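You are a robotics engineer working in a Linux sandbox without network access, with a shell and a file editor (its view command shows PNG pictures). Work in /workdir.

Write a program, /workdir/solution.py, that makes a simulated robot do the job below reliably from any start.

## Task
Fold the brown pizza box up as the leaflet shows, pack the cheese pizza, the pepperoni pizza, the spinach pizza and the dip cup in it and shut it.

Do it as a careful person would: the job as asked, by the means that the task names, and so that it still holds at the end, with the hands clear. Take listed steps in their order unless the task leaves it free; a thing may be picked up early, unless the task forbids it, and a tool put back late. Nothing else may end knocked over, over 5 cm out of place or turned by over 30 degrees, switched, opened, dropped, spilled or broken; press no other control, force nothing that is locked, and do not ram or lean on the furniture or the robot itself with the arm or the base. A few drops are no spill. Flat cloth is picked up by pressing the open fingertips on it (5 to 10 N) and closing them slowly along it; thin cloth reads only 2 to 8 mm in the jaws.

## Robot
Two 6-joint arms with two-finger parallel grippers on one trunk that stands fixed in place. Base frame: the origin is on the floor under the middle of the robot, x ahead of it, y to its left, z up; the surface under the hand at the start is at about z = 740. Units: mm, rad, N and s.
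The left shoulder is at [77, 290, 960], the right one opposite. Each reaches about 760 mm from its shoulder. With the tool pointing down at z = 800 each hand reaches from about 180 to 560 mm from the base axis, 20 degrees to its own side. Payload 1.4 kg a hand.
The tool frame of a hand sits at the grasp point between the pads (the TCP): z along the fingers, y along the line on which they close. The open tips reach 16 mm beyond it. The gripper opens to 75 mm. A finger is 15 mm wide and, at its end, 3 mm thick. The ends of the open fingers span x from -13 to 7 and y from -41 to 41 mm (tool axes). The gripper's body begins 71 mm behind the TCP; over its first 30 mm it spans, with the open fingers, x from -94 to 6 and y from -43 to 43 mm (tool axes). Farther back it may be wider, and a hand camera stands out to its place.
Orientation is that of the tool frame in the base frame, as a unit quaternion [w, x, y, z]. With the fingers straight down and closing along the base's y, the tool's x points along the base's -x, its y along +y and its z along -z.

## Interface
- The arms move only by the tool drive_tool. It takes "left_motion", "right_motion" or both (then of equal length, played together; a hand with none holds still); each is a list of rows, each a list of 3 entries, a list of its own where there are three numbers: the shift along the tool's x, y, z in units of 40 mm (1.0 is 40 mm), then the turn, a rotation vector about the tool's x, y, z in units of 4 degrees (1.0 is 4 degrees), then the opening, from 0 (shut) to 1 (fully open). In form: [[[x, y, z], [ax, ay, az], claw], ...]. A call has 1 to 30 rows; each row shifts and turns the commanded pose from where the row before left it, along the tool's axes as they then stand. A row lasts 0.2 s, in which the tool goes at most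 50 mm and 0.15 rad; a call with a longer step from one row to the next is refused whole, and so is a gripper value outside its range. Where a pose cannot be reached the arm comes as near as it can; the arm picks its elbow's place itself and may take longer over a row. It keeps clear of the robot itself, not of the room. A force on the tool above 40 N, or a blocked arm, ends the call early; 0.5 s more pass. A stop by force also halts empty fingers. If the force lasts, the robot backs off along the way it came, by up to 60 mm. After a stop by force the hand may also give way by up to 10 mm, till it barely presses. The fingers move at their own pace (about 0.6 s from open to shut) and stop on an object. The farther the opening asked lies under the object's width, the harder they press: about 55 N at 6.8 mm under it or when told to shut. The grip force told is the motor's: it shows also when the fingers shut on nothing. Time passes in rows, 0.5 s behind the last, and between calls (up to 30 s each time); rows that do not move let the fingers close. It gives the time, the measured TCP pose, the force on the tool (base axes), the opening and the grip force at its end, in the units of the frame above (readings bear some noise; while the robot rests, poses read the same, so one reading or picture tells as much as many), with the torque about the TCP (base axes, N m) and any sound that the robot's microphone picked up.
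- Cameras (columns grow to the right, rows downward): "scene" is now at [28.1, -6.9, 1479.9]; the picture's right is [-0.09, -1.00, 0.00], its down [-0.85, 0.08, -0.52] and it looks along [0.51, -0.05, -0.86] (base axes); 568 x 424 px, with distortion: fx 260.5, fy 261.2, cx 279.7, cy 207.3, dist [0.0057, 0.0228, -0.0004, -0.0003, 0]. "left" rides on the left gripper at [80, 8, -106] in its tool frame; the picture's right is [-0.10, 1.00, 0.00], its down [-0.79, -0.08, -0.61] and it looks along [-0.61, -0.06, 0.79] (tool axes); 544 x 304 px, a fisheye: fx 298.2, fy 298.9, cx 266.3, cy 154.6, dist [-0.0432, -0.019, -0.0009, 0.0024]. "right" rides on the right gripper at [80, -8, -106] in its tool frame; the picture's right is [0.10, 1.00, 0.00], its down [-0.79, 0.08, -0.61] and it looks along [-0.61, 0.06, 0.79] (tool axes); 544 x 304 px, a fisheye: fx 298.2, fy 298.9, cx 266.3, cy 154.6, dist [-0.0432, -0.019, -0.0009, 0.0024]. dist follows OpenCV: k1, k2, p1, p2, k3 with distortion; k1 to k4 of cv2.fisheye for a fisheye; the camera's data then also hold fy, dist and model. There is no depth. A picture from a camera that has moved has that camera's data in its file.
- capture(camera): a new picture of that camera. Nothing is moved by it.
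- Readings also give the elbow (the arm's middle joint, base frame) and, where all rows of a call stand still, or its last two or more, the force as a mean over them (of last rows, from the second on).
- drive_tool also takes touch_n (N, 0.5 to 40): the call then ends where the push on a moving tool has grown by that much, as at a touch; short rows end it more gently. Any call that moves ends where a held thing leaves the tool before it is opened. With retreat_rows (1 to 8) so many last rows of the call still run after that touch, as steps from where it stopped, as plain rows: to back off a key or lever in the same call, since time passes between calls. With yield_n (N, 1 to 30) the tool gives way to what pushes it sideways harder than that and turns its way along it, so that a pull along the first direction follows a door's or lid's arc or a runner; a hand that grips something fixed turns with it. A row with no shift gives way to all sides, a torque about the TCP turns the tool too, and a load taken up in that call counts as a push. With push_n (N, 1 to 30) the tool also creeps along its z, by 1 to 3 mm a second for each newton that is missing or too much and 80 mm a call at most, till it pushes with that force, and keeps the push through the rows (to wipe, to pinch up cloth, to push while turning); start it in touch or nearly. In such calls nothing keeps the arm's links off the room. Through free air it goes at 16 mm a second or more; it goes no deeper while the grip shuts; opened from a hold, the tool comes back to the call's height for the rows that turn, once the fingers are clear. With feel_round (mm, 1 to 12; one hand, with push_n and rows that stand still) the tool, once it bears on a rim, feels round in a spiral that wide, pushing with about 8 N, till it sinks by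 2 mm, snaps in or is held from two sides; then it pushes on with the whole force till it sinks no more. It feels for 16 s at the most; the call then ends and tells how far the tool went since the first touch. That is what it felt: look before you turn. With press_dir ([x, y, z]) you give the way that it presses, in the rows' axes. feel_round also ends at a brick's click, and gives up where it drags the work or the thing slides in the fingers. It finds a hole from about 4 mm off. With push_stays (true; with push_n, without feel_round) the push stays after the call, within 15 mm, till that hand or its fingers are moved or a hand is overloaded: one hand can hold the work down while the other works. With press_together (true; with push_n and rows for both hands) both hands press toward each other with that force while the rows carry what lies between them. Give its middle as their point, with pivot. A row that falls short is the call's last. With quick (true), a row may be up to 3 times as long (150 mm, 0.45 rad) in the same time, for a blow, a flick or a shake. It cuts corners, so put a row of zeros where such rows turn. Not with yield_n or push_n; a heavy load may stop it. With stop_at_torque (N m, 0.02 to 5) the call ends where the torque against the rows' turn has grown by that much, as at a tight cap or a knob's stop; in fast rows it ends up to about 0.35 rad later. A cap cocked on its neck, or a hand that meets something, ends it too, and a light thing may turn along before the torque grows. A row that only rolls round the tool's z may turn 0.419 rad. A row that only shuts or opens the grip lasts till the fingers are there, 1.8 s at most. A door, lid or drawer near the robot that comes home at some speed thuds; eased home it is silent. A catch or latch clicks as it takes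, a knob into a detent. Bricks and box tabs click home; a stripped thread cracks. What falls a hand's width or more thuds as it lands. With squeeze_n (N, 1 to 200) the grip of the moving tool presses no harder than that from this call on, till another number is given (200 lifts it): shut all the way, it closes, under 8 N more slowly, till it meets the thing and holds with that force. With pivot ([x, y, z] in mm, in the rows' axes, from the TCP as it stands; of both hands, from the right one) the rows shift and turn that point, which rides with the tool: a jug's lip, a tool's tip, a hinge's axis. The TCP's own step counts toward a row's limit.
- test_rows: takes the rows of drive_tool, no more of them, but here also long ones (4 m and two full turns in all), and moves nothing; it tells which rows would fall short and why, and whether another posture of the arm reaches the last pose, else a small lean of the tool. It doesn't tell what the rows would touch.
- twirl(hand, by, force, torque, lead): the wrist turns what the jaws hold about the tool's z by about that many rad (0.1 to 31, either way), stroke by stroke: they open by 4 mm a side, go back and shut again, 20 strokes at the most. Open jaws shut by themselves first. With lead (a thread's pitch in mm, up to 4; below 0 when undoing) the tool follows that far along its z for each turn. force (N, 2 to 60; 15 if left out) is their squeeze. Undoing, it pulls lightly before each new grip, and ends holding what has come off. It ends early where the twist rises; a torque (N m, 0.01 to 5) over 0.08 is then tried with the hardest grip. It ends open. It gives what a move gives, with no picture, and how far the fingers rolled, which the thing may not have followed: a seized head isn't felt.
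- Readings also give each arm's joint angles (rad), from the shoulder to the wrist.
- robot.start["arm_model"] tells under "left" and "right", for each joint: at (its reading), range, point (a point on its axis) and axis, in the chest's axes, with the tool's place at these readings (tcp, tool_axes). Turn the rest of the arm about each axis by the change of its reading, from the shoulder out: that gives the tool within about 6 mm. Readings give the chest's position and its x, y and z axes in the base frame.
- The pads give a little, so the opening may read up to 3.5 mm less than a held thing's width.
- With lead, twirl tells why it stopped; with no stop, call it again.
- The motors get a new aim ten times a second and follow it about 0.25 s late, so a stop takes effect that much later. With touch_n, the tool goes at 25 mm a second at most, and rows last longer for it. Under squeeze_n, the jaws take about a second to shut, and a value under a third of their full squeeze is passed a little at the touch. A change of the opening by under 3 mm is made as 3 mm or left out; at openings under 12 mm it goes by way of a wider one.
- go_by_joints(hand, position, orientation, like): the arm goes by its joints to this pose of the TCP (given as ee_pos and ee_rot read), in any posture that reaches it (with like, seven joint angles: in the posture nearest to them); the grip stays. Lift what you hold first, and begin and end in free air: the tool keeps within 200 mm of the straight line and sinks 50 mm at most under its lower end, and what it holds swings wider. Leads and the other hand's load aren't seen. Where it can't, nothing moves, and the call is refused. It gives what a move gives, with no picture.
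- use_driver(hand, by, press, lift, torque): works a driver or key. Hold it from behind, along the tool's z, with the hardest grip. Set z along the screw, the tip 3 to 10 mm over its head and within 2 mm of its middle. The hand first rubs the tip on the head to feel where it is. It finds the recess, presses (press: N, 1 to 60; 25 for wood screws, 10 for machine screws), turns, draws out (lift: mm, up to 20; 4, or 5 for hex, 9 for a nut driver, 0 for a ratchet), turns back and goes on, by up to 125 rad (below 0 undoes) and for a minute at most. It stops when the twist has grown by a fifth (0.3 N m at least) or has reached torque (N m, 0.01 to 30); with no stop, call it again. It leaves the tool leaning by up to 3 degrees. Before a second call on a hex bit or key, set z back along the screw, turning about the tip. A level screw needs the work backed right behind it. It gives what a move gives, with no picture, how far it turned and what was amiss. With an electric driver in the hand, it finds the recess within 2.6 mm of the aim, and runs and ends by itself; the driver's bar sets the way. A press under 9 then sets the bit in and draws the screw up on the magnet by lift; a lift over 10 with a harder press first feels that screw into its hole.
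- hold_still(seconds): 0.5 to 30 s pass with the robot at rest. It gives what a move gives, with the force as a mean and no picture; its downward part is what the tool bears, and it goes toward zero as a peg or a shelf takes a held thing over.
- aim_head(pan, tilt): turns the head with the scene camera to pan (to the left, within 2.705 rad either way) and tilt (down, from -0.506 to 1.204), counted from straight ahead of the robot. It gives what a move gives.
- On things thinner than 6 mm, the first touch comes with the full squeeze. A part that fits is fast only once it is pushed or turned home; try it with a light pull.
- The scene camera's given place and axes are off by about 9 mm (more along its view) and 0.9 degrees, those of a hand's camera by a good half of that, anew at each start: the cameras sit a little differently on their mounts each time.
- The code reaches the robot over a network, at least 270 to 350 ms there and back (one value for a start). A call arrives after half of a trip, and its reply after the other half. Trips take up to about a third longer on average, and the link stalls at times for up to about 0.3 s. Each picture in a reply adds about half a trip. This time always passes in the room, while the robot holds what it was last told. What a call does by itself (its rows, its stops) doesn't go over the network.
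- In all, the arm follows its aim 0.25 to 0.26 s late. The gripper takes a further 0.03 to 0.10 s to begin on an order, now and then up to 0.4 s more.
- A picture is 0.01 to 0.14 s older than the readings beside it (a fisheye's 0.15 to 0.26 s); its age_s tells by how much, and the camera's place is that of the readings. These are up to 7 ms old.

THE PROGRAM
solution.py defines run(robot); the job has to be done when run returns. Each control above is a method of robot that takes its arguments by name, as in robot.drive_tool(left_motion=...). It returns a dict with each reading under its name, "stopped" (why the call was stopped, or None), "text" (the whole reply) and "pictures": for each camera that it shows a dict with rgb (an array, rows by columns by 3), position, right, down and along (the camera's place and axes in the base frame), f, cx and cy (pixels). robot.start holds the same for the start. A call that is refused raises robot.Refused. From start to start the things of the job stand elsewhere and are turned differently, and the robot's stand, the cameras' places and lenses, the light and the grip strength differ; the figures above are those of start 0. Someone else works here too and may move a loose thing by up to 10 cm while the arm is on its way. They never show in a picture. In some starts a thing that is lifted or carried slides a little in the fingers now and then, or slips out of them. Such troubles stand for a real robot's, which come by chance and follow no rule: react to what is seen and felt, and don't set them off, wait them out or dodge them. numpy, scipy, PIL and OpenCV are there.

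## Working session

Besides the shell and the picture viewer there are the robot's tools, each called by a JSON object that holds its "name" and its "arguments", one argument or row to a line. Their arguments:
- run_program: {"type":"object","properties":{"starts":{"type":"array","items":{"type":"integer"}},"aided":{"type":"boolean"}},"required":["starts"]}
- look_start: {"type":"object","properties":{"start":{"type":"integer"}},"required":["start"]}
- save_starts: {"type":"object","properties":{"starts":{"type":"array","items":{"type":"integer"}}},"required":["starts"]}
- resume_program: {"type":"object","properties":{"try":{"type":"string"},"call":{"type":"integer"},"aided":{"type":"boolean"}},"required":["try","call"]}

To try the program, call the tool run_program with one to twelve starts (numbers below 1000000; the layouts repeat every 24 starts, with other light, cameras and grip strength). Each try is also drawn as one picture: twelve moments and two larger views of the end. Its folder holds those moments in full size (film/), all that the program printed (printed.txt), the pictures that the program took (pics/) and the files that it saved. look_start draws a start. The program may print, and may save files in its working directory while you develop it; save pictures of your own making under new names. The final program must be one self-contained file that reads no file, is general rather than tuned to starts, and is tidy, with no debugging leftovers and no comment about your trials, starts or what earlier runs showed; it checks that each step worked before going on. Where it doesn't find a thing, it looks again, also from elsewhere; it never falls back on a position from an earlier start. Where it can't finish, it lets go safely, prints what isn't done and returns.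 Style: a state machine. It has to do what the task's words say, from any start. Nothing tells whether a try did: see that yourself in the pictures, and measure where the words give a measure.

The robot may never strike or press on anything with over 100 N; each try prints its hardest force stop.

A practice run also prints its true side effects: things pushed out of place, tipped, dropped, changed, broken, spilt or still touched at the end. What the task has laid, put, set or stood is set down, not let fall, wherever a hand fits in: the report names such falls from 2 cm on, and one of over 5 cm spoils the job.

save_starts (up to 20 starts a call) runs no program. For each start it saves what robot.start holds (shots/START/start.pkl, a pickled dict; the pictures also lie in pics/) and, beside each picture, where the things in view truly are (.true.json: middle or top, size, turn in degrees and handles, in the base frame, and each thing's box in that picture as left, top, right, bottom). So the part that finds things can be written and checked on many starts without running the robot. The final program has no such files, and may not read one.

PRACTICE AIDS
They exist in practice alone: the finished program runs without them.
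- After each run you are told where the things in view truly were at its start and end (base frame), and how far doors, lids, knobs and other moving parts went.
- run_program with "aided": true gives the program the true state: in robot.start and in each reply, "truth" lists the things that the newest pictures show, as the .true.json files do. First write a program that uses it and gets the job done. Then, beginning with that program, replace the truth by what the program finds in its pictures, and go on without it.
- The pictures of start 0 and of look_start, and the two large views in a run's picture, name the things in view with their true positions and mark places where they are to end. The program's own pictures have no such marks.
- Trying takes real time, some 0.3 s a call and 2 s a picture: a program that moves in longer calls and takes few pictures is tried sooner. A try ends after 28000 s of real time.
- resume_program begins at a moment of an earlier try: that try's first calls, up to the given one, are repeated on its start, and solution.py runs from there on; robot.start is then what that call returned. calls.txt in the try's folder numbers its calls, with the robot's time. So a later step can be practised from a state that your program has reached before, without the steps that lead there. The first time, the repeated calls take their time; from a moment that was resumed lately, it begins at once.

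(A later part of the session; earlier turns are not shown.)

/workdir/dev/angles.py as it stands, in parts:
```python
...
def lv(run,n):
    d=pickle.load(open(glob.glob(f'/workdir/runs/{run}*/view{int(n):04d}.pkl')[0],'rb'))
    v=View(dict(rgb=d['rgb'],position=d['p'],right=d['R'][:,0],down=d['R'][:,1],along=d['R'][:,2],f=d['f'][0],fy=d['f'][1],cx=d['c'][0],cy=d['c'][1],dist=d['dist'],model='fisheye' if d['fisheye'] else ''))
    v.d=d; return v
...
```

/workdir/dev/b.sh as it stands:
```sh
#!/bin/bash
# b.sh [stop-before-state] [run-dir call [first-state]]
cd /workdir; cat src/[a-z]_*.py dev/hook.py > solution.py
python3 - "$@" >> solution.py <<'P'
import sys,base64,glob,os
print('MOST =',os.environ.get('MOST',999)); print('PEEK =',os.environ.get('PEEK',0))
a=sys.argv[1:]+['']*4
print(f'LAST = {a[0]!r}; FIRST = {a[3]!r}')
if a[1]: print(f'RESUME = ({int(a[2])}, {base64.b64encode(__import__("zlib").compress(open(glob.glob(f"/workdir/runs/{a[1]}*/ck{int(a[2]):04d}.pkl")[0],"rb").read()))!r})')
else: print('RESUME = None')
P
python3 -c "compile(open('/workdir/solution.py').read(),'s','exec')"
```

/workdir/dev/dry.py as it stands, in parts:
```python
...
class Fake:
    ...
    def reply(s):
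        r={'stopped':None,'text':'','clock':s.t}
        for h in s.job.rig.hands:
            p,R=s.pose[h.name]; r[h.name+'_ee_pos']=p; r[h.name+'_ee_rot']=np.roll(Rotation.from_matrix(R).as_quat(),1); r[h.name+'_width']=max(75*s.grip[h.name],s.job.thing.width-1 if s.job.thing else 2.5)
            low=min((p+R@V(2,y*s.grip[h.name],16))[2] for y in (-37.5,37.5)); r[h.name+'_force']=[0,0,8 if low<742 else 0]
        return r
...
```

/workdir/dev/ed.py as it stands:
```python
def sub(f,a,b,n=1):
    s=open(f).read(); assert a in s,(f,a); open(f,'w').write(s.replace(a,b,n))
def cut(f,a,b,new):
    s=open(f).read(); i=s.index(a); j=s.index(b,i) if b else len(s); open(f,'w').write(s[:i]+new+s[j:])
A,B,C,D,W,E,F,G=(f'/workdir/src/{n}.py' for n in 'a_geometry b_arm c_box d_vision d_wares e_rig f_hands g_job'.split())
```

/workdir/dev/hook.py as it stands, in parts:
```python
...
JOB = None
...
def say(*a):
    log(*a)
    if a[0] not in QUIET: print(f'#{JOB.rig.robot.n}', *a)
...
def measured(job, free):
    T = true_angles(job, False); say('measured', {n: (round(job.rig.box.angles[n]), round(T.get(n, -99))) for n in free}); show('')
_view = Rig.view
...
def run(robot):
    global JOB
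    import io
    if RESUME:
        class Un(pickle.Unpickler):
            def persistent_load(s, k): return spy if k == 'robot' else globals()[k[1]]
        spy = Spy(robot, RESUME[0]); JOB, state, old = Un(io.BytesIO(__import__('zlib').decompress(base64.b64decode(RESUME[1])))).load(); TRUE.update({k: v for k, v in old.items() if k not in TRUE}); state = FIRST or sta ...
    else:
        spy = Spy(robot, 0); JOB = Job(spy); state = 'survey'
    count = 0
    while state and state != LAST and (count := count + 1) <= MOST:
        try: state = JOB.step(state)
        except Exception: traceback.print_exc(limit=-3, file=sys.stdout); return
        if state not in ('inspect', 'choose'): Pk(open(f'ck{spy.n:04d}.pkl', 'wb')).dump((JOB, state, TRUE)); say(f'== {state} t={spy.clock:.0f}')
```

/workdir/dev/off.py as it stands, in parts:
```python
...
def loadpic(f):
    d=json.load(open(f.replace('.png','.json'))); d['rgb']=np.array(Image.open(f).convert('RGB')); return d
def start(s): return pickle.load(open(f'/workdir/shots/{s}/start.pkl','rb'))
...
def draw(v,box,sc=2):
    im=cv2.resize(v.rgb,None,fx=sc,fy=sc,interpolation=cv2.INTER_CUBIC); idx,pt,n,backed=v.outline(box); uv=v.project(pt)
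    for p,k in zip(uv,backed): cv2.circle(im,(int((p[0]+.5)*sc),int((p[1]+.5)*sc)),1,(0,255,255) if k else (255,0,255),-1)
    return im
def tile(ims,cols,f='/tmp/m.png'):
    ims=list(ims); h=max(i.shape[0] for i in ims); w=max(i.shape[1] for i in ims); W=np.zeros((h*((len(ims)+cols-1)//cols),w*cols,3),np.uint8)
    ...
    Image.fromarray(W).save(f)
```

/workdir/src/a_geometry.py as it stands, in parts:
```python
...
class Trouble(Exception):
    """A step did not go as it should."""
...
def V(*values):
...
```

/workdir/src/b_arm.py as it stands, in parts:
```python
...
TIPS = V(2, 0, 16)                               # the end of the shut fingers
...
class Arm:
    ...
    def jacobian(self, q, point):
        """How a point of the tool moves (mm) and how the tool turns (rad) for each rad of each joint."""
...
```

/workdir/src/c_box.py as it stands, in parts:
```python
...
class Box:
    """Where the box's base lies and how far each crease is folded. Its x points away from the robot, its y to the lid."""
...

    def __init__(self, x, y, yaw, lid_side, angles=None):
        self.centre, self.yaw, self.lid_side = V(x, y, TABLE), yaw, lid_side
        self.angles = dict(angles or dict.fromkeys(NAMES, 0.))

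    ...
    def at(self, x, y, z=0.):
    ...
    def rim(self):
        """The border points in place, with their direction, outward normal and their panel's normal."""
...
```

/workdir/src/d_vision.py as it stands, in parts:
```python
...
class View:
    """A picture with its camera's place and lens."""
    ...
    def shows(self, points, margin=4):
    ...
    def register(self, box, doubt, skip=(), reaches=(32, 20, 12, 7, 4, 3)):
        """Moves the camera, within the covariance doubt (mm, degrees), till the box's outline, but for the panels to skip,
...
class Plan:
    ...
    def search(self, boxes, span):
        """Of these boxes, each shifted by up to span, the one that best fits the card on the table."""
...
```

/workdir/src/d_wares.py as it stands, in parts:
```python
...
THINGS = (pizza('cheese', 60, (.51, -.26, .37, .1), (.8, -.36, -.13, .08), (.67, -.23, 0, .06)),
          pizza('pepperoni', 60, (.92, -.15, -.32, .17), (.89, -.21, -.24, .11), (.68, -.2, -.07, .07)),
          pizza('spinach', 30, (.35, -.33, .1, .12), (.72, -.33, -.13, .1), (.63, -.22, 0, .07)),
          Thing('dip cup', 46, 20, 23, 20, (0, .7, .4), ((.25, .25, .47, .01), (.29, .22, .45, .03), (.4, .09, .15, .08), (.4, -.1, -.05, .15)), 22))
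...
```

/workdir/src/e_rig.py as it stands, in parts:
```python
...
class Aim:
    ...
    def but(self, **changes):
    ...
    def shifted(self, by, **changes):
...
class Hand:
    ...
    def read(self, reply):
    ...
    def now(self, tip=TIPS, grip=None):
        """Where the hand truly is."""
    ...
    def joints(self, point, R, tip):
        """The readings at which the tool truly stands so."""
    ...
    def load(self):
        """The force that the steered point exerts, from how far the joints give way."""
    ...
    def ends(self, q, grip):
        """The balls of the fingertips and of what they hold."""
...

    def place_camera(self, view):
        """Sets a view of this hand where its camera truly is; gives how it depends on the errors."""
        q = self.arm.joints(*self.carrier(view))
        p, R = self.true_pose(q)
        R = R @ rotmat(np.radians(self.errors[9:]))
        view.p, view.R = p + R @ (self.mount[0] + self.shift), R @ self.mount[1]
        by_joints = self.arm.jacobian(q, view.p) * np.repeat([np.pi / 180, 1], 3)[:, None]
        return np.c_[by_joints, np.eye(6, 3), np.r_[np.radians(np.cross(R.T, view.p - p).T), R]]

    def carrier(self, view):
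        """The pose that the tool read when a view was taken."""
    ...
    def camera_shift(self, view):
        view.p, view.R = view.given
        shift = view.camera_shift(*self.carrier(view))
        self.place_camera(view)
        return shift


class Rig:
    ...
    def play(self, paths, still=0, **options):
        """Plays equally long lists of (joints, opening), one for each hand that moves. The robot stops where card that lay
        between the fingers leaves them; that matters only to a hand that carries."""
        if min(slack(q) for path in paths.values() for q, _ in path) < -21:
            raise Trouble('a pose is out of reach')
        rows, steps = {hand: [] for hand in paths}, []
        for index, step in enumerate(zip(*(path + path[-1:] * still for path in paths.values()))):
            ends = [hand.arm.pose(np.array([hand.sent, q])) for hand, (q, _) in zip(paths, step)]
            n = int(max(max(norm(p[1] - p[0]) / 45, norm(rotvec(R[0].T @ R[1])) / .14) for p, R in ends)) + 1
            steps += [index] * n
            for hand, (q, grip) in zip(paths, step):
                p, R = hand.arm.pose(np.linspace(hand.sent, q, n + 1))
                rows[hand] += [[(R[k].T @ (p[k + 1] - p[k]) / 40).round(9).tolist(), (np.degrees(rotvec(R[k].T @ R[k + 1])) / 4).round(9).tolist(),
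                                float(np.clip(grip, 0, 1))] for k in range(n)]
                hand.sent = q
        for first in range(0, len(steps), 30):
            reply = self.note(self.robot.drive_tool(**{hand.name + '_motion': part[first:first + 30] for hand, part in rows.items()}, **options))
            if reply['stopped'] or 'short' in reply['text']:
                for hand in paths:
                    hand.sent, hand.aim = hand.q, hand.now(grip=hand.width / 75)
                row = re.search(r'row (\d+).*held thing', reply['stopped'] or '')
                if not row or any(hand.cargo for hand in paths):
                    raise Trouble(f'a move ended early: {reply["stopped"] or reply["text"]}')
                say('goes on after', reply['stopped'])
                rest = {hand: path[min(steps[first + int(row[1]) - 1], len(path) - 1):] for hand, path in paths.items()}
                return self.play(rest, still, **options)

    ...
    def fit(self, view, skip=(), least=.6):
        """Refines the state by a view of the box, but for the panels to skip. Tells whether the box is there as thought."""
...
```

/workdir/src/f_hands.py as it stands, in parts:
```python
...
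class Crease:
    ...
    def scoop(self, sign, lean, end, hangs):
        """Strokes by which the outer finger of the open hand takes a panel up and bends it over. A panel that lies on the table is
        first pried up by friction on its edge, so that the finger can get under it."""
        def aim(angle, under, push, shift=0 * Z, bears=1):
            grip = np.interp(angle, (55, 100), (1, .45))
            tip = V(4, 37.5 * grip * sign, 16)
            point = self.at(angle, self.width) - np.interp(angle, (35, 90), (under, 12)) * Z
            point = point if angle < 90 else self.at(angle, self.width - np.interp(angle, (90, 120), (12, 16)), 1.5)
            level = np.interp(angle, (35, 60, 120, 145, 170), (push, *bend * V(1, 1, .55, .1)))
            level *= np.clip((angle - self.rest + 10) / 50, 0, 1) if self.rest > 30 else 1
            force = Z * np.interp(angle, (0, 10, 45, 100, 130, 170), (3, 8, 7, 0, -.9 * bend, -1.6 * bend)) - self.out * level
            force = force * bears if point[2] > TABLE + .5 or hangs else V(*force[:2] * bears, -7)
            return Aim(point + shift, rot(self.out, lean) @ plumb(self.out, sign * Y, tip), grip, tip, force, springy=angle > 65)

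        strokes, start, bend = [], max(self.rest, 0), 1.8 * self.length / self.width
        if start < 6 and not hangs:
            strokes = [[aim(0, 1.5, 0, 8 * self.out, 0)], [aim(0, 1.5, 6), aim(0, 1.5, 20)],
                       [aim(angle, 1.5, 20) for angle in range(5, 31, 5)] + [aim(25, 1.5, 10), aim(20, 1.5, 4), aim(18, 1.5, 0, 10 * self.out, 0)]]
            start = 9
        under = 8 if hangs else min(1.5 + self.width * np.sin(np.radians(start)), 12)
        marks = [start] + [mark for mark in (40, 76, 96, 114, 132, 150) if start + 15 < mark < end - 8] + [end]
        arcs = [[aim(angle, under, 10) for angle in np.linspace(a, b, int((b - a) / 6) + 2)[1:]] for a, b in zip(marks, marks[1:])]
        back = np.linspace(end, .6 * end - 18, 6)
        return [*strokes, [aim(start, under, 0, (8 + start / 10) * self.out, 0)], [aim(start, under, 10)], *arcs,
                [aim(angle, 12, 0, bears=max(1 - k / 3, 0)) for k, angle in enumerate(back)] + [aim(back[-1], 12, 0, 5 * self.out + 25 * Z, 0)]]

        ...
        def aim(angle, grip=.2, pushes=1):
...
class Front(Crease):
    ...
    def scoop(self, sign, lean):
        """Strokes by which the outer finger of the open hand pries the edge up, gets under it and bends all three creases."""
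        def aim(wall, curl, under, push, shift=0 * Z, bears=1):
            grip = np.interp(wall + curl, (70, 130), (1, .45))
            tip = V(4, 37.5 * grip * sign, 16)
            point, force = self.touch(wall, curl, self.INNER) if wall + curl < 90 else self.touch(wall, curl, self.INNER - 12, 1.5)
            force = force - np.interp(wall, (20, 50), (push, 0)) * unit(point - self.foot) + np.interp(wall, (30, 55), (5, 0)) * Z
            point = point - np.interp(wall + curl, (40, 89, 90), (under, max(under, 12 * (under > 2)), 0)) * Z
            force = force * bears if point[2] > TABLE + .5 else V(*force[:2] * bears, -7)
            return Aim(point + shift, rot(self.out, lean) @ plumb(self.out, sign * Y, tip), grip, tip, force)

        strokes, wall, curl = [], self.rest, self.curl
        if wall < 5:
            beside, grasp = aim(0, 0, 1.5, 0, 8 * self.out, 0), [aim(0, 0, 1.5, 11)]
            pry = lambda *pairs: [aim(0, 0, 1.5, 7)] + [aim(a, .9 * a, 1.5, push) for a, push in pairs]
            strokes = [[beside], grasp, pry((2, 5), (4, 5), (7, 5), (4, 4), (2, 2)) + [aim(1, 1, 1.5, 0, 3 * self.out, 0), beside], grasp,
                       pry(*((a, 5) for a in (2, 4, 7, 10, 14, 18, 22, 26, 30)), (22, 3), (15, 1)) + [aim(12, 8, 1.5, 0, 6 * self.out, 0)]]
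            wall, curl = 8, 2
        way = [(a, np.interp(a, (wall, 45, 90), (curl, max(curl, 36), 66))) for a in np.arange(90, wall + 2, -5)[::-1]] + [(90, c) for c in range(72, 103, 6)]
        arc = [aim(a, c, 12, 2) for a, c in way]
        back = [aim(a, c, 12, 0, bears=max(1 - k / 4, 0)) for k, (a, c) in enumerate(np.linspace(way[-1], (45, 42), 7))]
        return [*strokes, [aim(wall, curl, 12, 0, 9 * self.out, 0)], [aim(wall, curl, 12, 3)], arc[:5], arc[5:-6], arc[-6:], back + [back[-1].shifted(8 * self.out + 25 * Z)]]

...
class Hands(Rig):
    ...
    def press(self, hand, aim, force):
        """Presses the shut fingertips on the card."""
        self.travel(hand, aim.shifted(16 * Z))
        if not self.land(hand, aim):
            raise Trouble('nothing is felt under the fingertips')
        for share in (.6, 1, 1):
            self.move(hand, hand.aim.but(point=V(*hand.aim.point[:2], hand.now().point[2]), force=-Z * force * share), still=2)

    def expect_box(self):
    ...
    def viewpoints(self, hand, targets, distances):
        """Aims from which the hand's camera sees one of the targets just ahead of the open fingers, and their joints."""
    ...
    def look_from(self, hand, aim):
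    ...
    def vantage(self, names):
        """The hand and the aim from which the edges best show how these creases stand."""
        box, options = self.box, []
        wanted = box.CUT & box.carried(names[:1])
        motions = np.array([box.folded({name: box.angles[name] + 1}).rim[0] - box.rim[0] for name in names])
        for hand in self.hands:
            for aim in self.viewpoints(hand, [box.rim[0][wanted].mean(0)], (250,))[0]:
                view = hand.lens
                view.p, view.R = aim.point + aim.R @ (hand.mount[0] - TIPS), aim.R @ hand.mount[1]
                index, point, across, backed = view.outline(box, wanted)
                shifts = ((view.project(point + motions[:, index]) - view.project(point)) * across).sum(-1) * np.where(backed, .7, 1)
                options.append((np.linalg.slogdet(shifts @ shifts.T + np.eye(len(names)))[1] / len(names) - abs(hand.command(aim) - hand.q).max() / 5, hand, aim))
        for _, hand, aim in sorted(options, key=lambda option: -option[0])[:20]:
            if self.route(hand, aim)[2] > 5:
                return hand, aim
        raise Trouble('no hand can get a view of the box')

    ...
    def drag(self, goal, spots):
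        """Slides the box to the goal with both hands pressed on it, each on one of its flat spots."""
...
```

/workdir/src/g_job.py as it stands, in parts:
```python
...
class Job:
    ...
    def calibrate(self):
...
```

```bash
cd /workdir; cat > /tmp/v.py <<'E'
__name__='x'
exec(open('/workdir/dev/angles.py').read())
import sys
def vbox(v): b=v.d['box']; return Box(*b['centre'][:2],b['yaw'],b['lid_side'],b['angles'])
ims=[]
for n in sys.argv[2:]:
    v=lv(sys.argv[1],n); b=vbox(v); p0,R0=v.p,v.R
    share,move,_=v.register(b,np.diag(np.repeat([15.,2],3)**2)); print(n,round(share,2),move,v.p)
    ims.append(draw(v,b,1))
tile(ims,3)
E
python3 /tmp/v.py 071_start4 10 13 16 19 22 25
```

```text
10 0.99 [ 1.  11.4  9.9  2.   2.9  1.7] [405.4 176.  928.3]
13 0.97 [3.1 2.  3.7 0.4 0.7 0.1] [352.2  25.8 927.4]
16 0.98 [-5.3  6.2  4.3  0.6  0.2  0.5] [287.5  29.2 933. ]
19 0.99 [-8.8 16.1 16.6  0.1  0.8 -0.1] [382.9  79.3 885.6]
22 0.95 [-3.  13.2  8.3 -0.1  0.7  0.1] [264.4 -87.4 874. ]
25 0.98 [-3.8 11.4 12.2  0.   1.1 -0.3] [331.9  -9.1 922.1]
```

View /tmp/m.png

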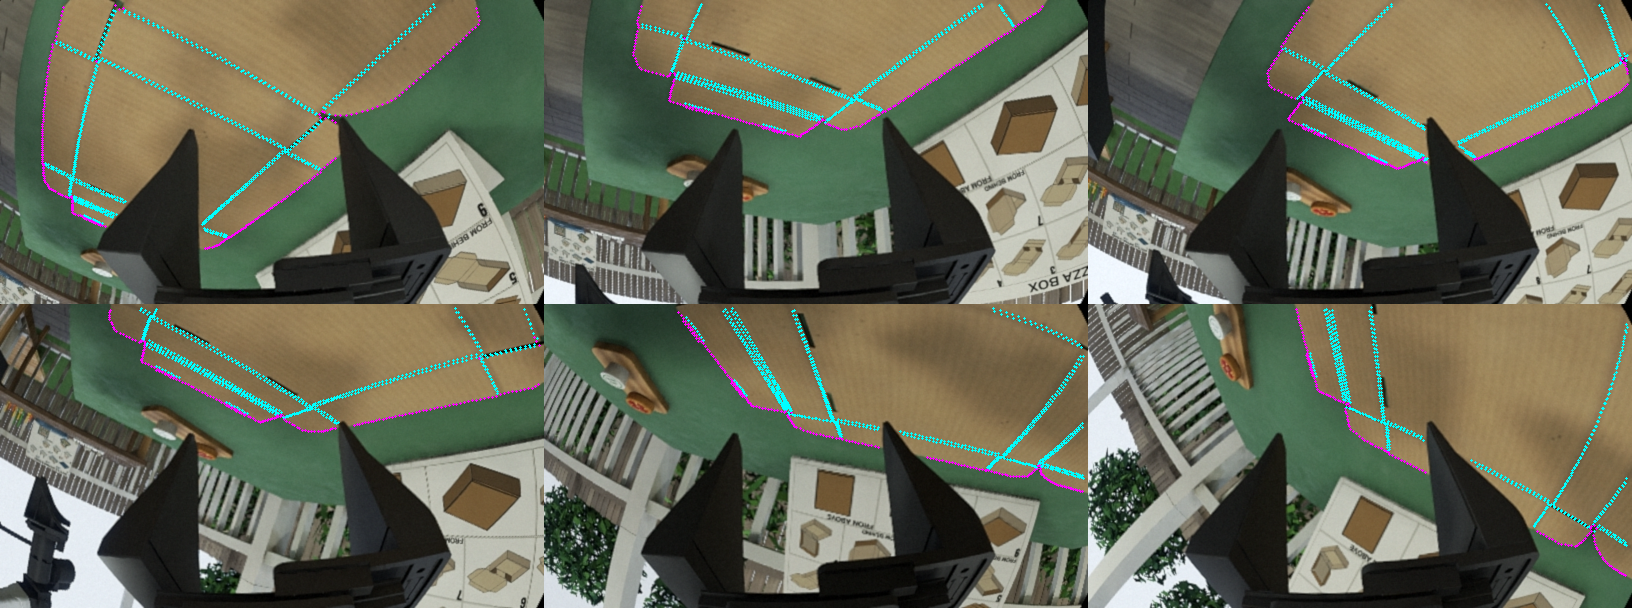

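```bash
cd /workdir; cat > /tmp/ck.py <<'E'
exec(open('/workdir/dev/off.py').read())
import io
def thing_named(n): return next(t for t in THINGS if t.name == n)
def ck(run,n):
    class Un(pickle.Unpickler):
        def persistent_load(s,k): return None if k=='robot' else globals()[k[1]]
    return Un(open(glob.glob(f'/workdir/runs/{run}*/ck{int(n):04d}.pkl')[0],'rb')).load()
E
cp /tmp/ck.py dev/ck.py; cat > /tmp/c.py <<'E'
exec(open('/workdir/dev/ck.py').read())
for run in ('071_start4','071_start0'):
  job,state,T=ck(run,47)
  for h in job.rig.hands:
    print(run,h.name,'errors',h.errors,'shift',h.shift)
    for f in sorted(glob.glob(f'/workdir/runs/{run}/pics/0[0-5]*_{h.name}.png')):
        d=loadpic(f); v=View(d); v.given=v.p,v.R
        print('  ',f[-14:],v.camera_shift(*h.carrier(v)),np.degrees(h.arm.joints(*h.carrier(v))))
E
python3 /tmp/c.py; grep -n "def calibrate" -A32 /tmp/src_old/f_*.py | cut -c1-200 | head -60; grep -n "def viewpoints" -A16 /tmp/src_old/f_*.py | cut -c1-200
```

```text
071_start4 left errors [  0.5   0.8   1.6   1.3  -0.5  -0.6  12.  -10.7  -1.5  -0.4  -0.1   0. ] shift [ 5.6  0.7 -6.9]
   s/000_left.png [ 5.5  0.8 -6.8] [28.5  4.7 96.8 79.2 -0.1 28.1]
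   s/012_left.png [ 15.1   7.5 -26. ] [-27.5  44.7  74.9  47.    4.   17.2]
   s/016_left.png [ 5.4  0.7 -6.9] [-46.1  46.4  66.6  35.3   1.    1.1]
   s/019_left.png [ 5.5  0.7 -6.9] [-49.2  37.4  81.1  33.4   8.5  -5.8]
   s/023_left.png [ 5.6  0.8 -6.7] [-34.   43.8  80.9  18.6  25.9   1.3]
   s/027_left.png [ 5.6  0.7 -6.9] [-53.7  40.   89.9   8.8 -14.1 -49.8]
   s/031_left.png [ 5.6  0.7 -6.9] [-35.5  40.6  89.4   7.4  23.2 -48.4]
071_start4 right errors [ 0.3 -0.1  0.6  0.1  2.4  0.9 -5.1  8.7 -0.9  0.3 -0.3 -0. ] shift [-4.8  1.8  0.6]
   /000_right.png [-4.8  1.8  0.5] [19.7 18.7 89.2 71.8 -0.4 19.2]
   /037_right.png [-4.8  1.8  0.6] [ 28.7  44.4  75.5  46.7  -3.4 -16.2]
   /041_right.png [-4.8  1.8  0.7] [50.4 47.1 69.1 35.5  0.4  3.2]
   /044_right.png [-5.   1.8  0.8] [ 37.9  42.4  87.3  15.6 -24.8   2.6]
   /048_right.png [-4.8  1.8  0.6] [52.3 35.  88.  30.5 -9.2  9. ]
   /052_right.png [-4.8  1.9  0.5] [57.7 40.6 89.9 12.1 15.3 53.1]
   /056_right.png [-4.6  1.9  0.5] [ 44.   44.3  75.3  27.7 -12.3  50.5]
071_start0 left errors [-0.7 -0.3 -0.2 -2.  -1.4  1.6 -7.7  1.4 -3.  -0.2  0.2  0. ] shift [-2.8 -2.3  3.2]
   s/000_left.png [-2.8 -2.4  3.2] [-31.5  16.5  85.2  78.    0.4 -30.8]
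   s/013_left.png [-2.7 -2.3  3.2] [-38.1  48.2  66.8  36.7   2.9   6.4]
   s/017_left.png None [-41.5  44.2  73.1  40.4  12.7  -1.3]
   s/020_left.png [-2.9 -2.3  3.2] [-48.4  38.2  85.5  30.2   0.3  -4. ]
   s/024_left.png [-2.9 -2.3  3.2] [-44.4  40.   92.5   9.9  -7.5 -44.2]
   s/028_left.png [-2.8 -2.4  3.1] [-41.4  37.6  88.6  25.1  12.7 -49.3]
   s/031_left.png [-2.8 -2.4  3.1] [-26.5  46.4  81.7  19.7  28.8 -43.4]
071_start0 right errors [ 0.6  0.1  0.6  1.   2.8  0.4  8.7  1.4 -0.3  0.3 -0.5 -0. ] shift [-1.6 -0.8 -1.5]
   /000_right.png [-1.7 -0.9 -1.4] [29.2 13.3 80.7 85.6 -0.3 28.7]
   /037_right.png [-1.6 -0.8 -1.4] [ 13.8  49.1  69.9  43.7 -10.4  16.6]
   /040_right.png [-1.6 -0.8 -1.4] [26.2 47.9 71.9 40.8 -9.4 29.2]
   /044_right.png [-1.7 -0.9 -1.1] [ 48.7  45.   75.6  27.  -10.2  54.3]
   /048_right.png [-1.7 -0.8 -1.5] [ 44.4  39.4  96.1   2.7 -19.   55.6]
   /052_right.png [-1.5 -0.8 -1.7] [ 30.3  48.8  78.7  23.7 -23.1  83.6]
   /055_right.png [-1.6 -0.8 -1.6] [ 45.5  48.4  68.2  31.1 -16.6  97.6]
275:    def calibrate(self, hand, looks=6):
276-        """Looks at the flat blank from the postures that tell most about the arm's errors."""
277-        first, shifts, good = 12 * self.hands.index(hand), [], 0
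278-        aims, q = self.viewpoints(hand, [self.box.at(x, y) for x in (-50, 50) for y in (-110, 0, 120, 250)], (230, 290))
279-        for _ in range(looks + 4):
280-            doubt = self.doubt[first:first + 6, first:first + 6]
281-            turns = np.array([hand.arm.jacobian(joints, aim.point) for joints, aim in zip(q, aims)]) * np.repeat([1 / 70, 3], 3)[:, None]
282-            gain = np.linalg.slogdet(np.eye(6) + turns @ doubt @ turns.transpose(0, 2, 1))[1] - .25 * abs(q - hand.q).max(1)
283-            choice = gain.argmax()
284-            view = self.look_from(hand, aims.pop(choice))
285-            q = np.delete(q, choice, 0)
286-            shift = hand.camera_shift(view)
287-            if shift is not None:
288-                shifts.append(shift)
289-                hand.shift = np.median(shifts, 0)
290-                hand.place_camera(view)
291-            good += self.fit(view)
292-            if good == looks:
293-                return
294-        raise Trouble(f'the {hand.name} camera does not find the blank')
295-
296-    def drag(self, goal, spots):
297-        """Slides the box to the goal with both hands pressed on it, each on one of its flat spots."""
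298-        box, stance, avoid = self.box, {}, None
299-        way = [box.moved(*(box.centre + (goal.centre - box.centre) * share)[:2], box.yaw + (goal.yaw - box.yaw) * share)
300-               for share in np.linspace(0, 1, 7)]
301-        for hand, flat in zip(self.hands[::-box.lid_side], spots):
302-            ends = np.array([[end.at(x, y, CARD) for x, y in flat] for end in (box, goal)])
303-            reach = norm((ends - hand.arm.base)[..., :2])
304-            costs = np.maximum(reach - 430, 0).sum(0) / 40 + np.where(ends[..., 0].min(0) < self.table_edge + 20, 99, 0)
305-            _, aim = self.stances(hand, ends[0], costs, box.balls(), avoid)
306-            if aim is None:
307-                raise Trouble('no place to press on the box')
257:    def viewpoints(self, hand, targets, distances):
258-        """Aims from which the hand's camera sees one of the targets just ahead of the open fingers, and their joints."""
259-        R = self.AXES[self.TILTS < 45][:, None, None]
260-        offset = hand.mount[0] - TIPS + V(-.44, 0, .9) * V(*distances)[:, None]
261-        points = np.array(targets)[:, None] - apply(R, offset)
262-        R = np.broadcast_to(R, (*points.shape, 3)).reshape(-1, 3, 3)
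263-        points = points.reshape(-1, 3)
264-        q, other = hand.joints(points, R, TIPS), self.other(hand)
265-        good = np.flatnonzero((slack(q) > 8) & (points[:, 2] > TABLE + 75))
266-        good = good[(self.clearance(hand, q[good], 1, self.box.balls()) > 25)
267-                    & (gap(hand.balls(q[good], 1, GUARD), other.balls(other.sent, other.aim.grip, GUARD)) > 25)]
268-        return [Aim(points[i], R[i], 1.) for i in good], q[good]
269-
270-    def look_from(self, hand, aim):
271-        self.travel(hand, aim)
272-        self.move(hand, aim, still=2)
273-        return self.view(hand)
```

```bash
cd /workdir; cat > /tmp/e.py <<'E'
exec(open('/workdir/dev/ed.py').read())
cut(F,'''    def calibrate(self, hand, looks=6):''','''    def drag(''','''    def calibrate(self, hand, looks=6):
        """Looks at the flat blank from the postures that show much of it and tell most about the arm's errors."""
        first, views = 12 * self.hands.index(hand), []
        aims, q = self.viewpoints(hand, [self.box.at(x, y) for x in (-50, 50) for y in (-110, 0, 120, 250)], (230, 290))
        shown = np.array([hand.lens_at(aim).shows(self.box.rim[0][self.box.CUT][::6], 20).mean() for aim in aims])
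        turns = np.array([hand.arm.jacobian(joints, aim.point) for joints, aim in zip(q, aims)]) * np.repeat([1 / 70, 3], 3)[:, None]
        known, told = np.linalg.inv(self.doubt[first:first + 6, first:first + 6]), turns.transpose(0, 2, 1) @ turns
        for _ in range(looks):
            choice = (np.linalg.slogdet(known + told)[1] - .25 * abs(q - hand.q).max(1) - 6 * np.maximum(.55 - shown, 0)).argmax()
            known += told[choice]
            views.append(self.look_from(hand, aims[choice]))
        shifts = [shift for view in views if (shift := hand.camera_shift(view)) is not None]
        hand.shift = np.median(shifts, 0) if shifts else hand.shift
        for view in views:
            hand.place_camera(view)
            looks -= self.fit(view, least=.75)
        if looks > 2:
            raise Trouble(f'the {hand.name} camera does not find the blank')

''')
sub(F,'''                view = hand.lens
                view.p, view.R = aim.point + aim.R @ (hand.mount[0] - TIPS), aim.R @ hand.mount[1]
''','''                view = hand.lens_at(aim)
''')
sub(E,'''    def place_camera(self, view):''','''    def lens_at(self, aim):
        """A view, for its geometry alone, as this hand would have it at that aim."""
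        self.lens.p, self.lens.R = aim.point + aim.R @ (self.mount[0] - aim.tip), aim.R @ self.mount[1]
        return self.lens

    def place_camera(self, view):''')
sub(E,'''        view.p, view.R = view.given
        shift = view.camera_shift(*self.carrier(view))
        self.place_camera(view)
        return shift
''','''        view.p, view.R = view.given
        return view.camera_shift(*self.carrier(view))
''')
sub(F,'''        for share in (.6, 1, 1):
            self.move(hand, hand.aim.but(point=V(*hand.aim.point[:2], hand.now().point[2]), force=-Z * force * share), still=2)
''','''        self.move(hand, hand.aim.but(point=V(*hand.aim.point[:2], hand.now().point[2]), force=-Z * force), still=2)
        for _ in range(3):
            short = force - (hand.force[2] - hand.load()[2]) / 2
            if short > 2.5:
                self.move(hand, hand.aim.shifted(-Z * min(short / 2, 4)), speed=1.5, still=2)
''')
sub(F,'''            costs = np.maximum(reach - 430, 0).sum(0) / 40 + np.where(ends[..., 0].min(0) < self.table_edge + 20, 99, 0)''',
'''            nearest = ends[..., 0].min(0)
            costs = np.maximum(reach - 430, 0).sum(0) / 40 + np.maximum(375 - nearest, 0) / 6 + 99 * (nearest < self.table_edge + 20)''')
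sub(F,'''        strokes, start, bend = [], max(self.rest, 0), 1.8 * self.length / self.width
        if start < 6 and not hangs:''','''        strokes, start, bend = [], self.rest * (self.rest > 15), 1.8 * self.length / self.width
        if not start and not hangs:''')
sub(E,'''{reply["stopped"] or reply["text"]}')''','''{reply["stopped"] or re.search(".*short.*", reply["text"])[0]}')''')
E
python3 /tmp/e.py; dev/b.sh; cat > /tmp/t.py <<'E'
exec(open('/workdir/dev/ck.py').read())
job,state,T=ck('071_start4',47); rig=job.rig
hand=rig.hands[0]; st=start(4); hand.lens=View(st['pictures']['left'])
t=time.time(); aims,q=rig.viewpoints(hand,[rig.box.at(x, y) for x in (-50, 50) for y in (-110, 0, 120, 250)], (230, 290))
shown = np.array([hand.lens_at(aim).shows(rig.box.rim[0][rig.box.CUT][::6], 20).mean() for aim in aims]); print(len(aims),np.percentile(shown,[0,10,25,50,75,90,100]).round(2).tolist(),time.time()-t)
E
python3 /tmp/t.py
```

```text
559 [0.22, 0.37, 0.45, 0.56, 0.74, 0.85, 1.0] 0.2575531005859375
```

```bash
cd /workdir; cat > /tmp/e.py <<'E'
exec(open('/workdir/dev/ed.py').read())
sub(F,'''        if wall < 5:
''','''        if wall + curl / 2 < 14:
''')
sub('/workdir/dev/hook.py',"say(f'== {state} t={spy.clock:.0f}')","say(f'== {state if state != \"make_fold\" else JOB.fold.plan[5:]} t={spy.clock:.0f}')")
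sub('/workdir/dev/hook.py',"say('measured', {n: (round(job.rig.box.angles[n]), round(T.get(n, -99))) for n in free})","say('got', *(f'{round(job.rig.box.angles[n])}/{round(T.get(n, -99))}' for n in free))")
E
python3 /tmp/e.py; dev/b.sh
```

```text
(no output)
```

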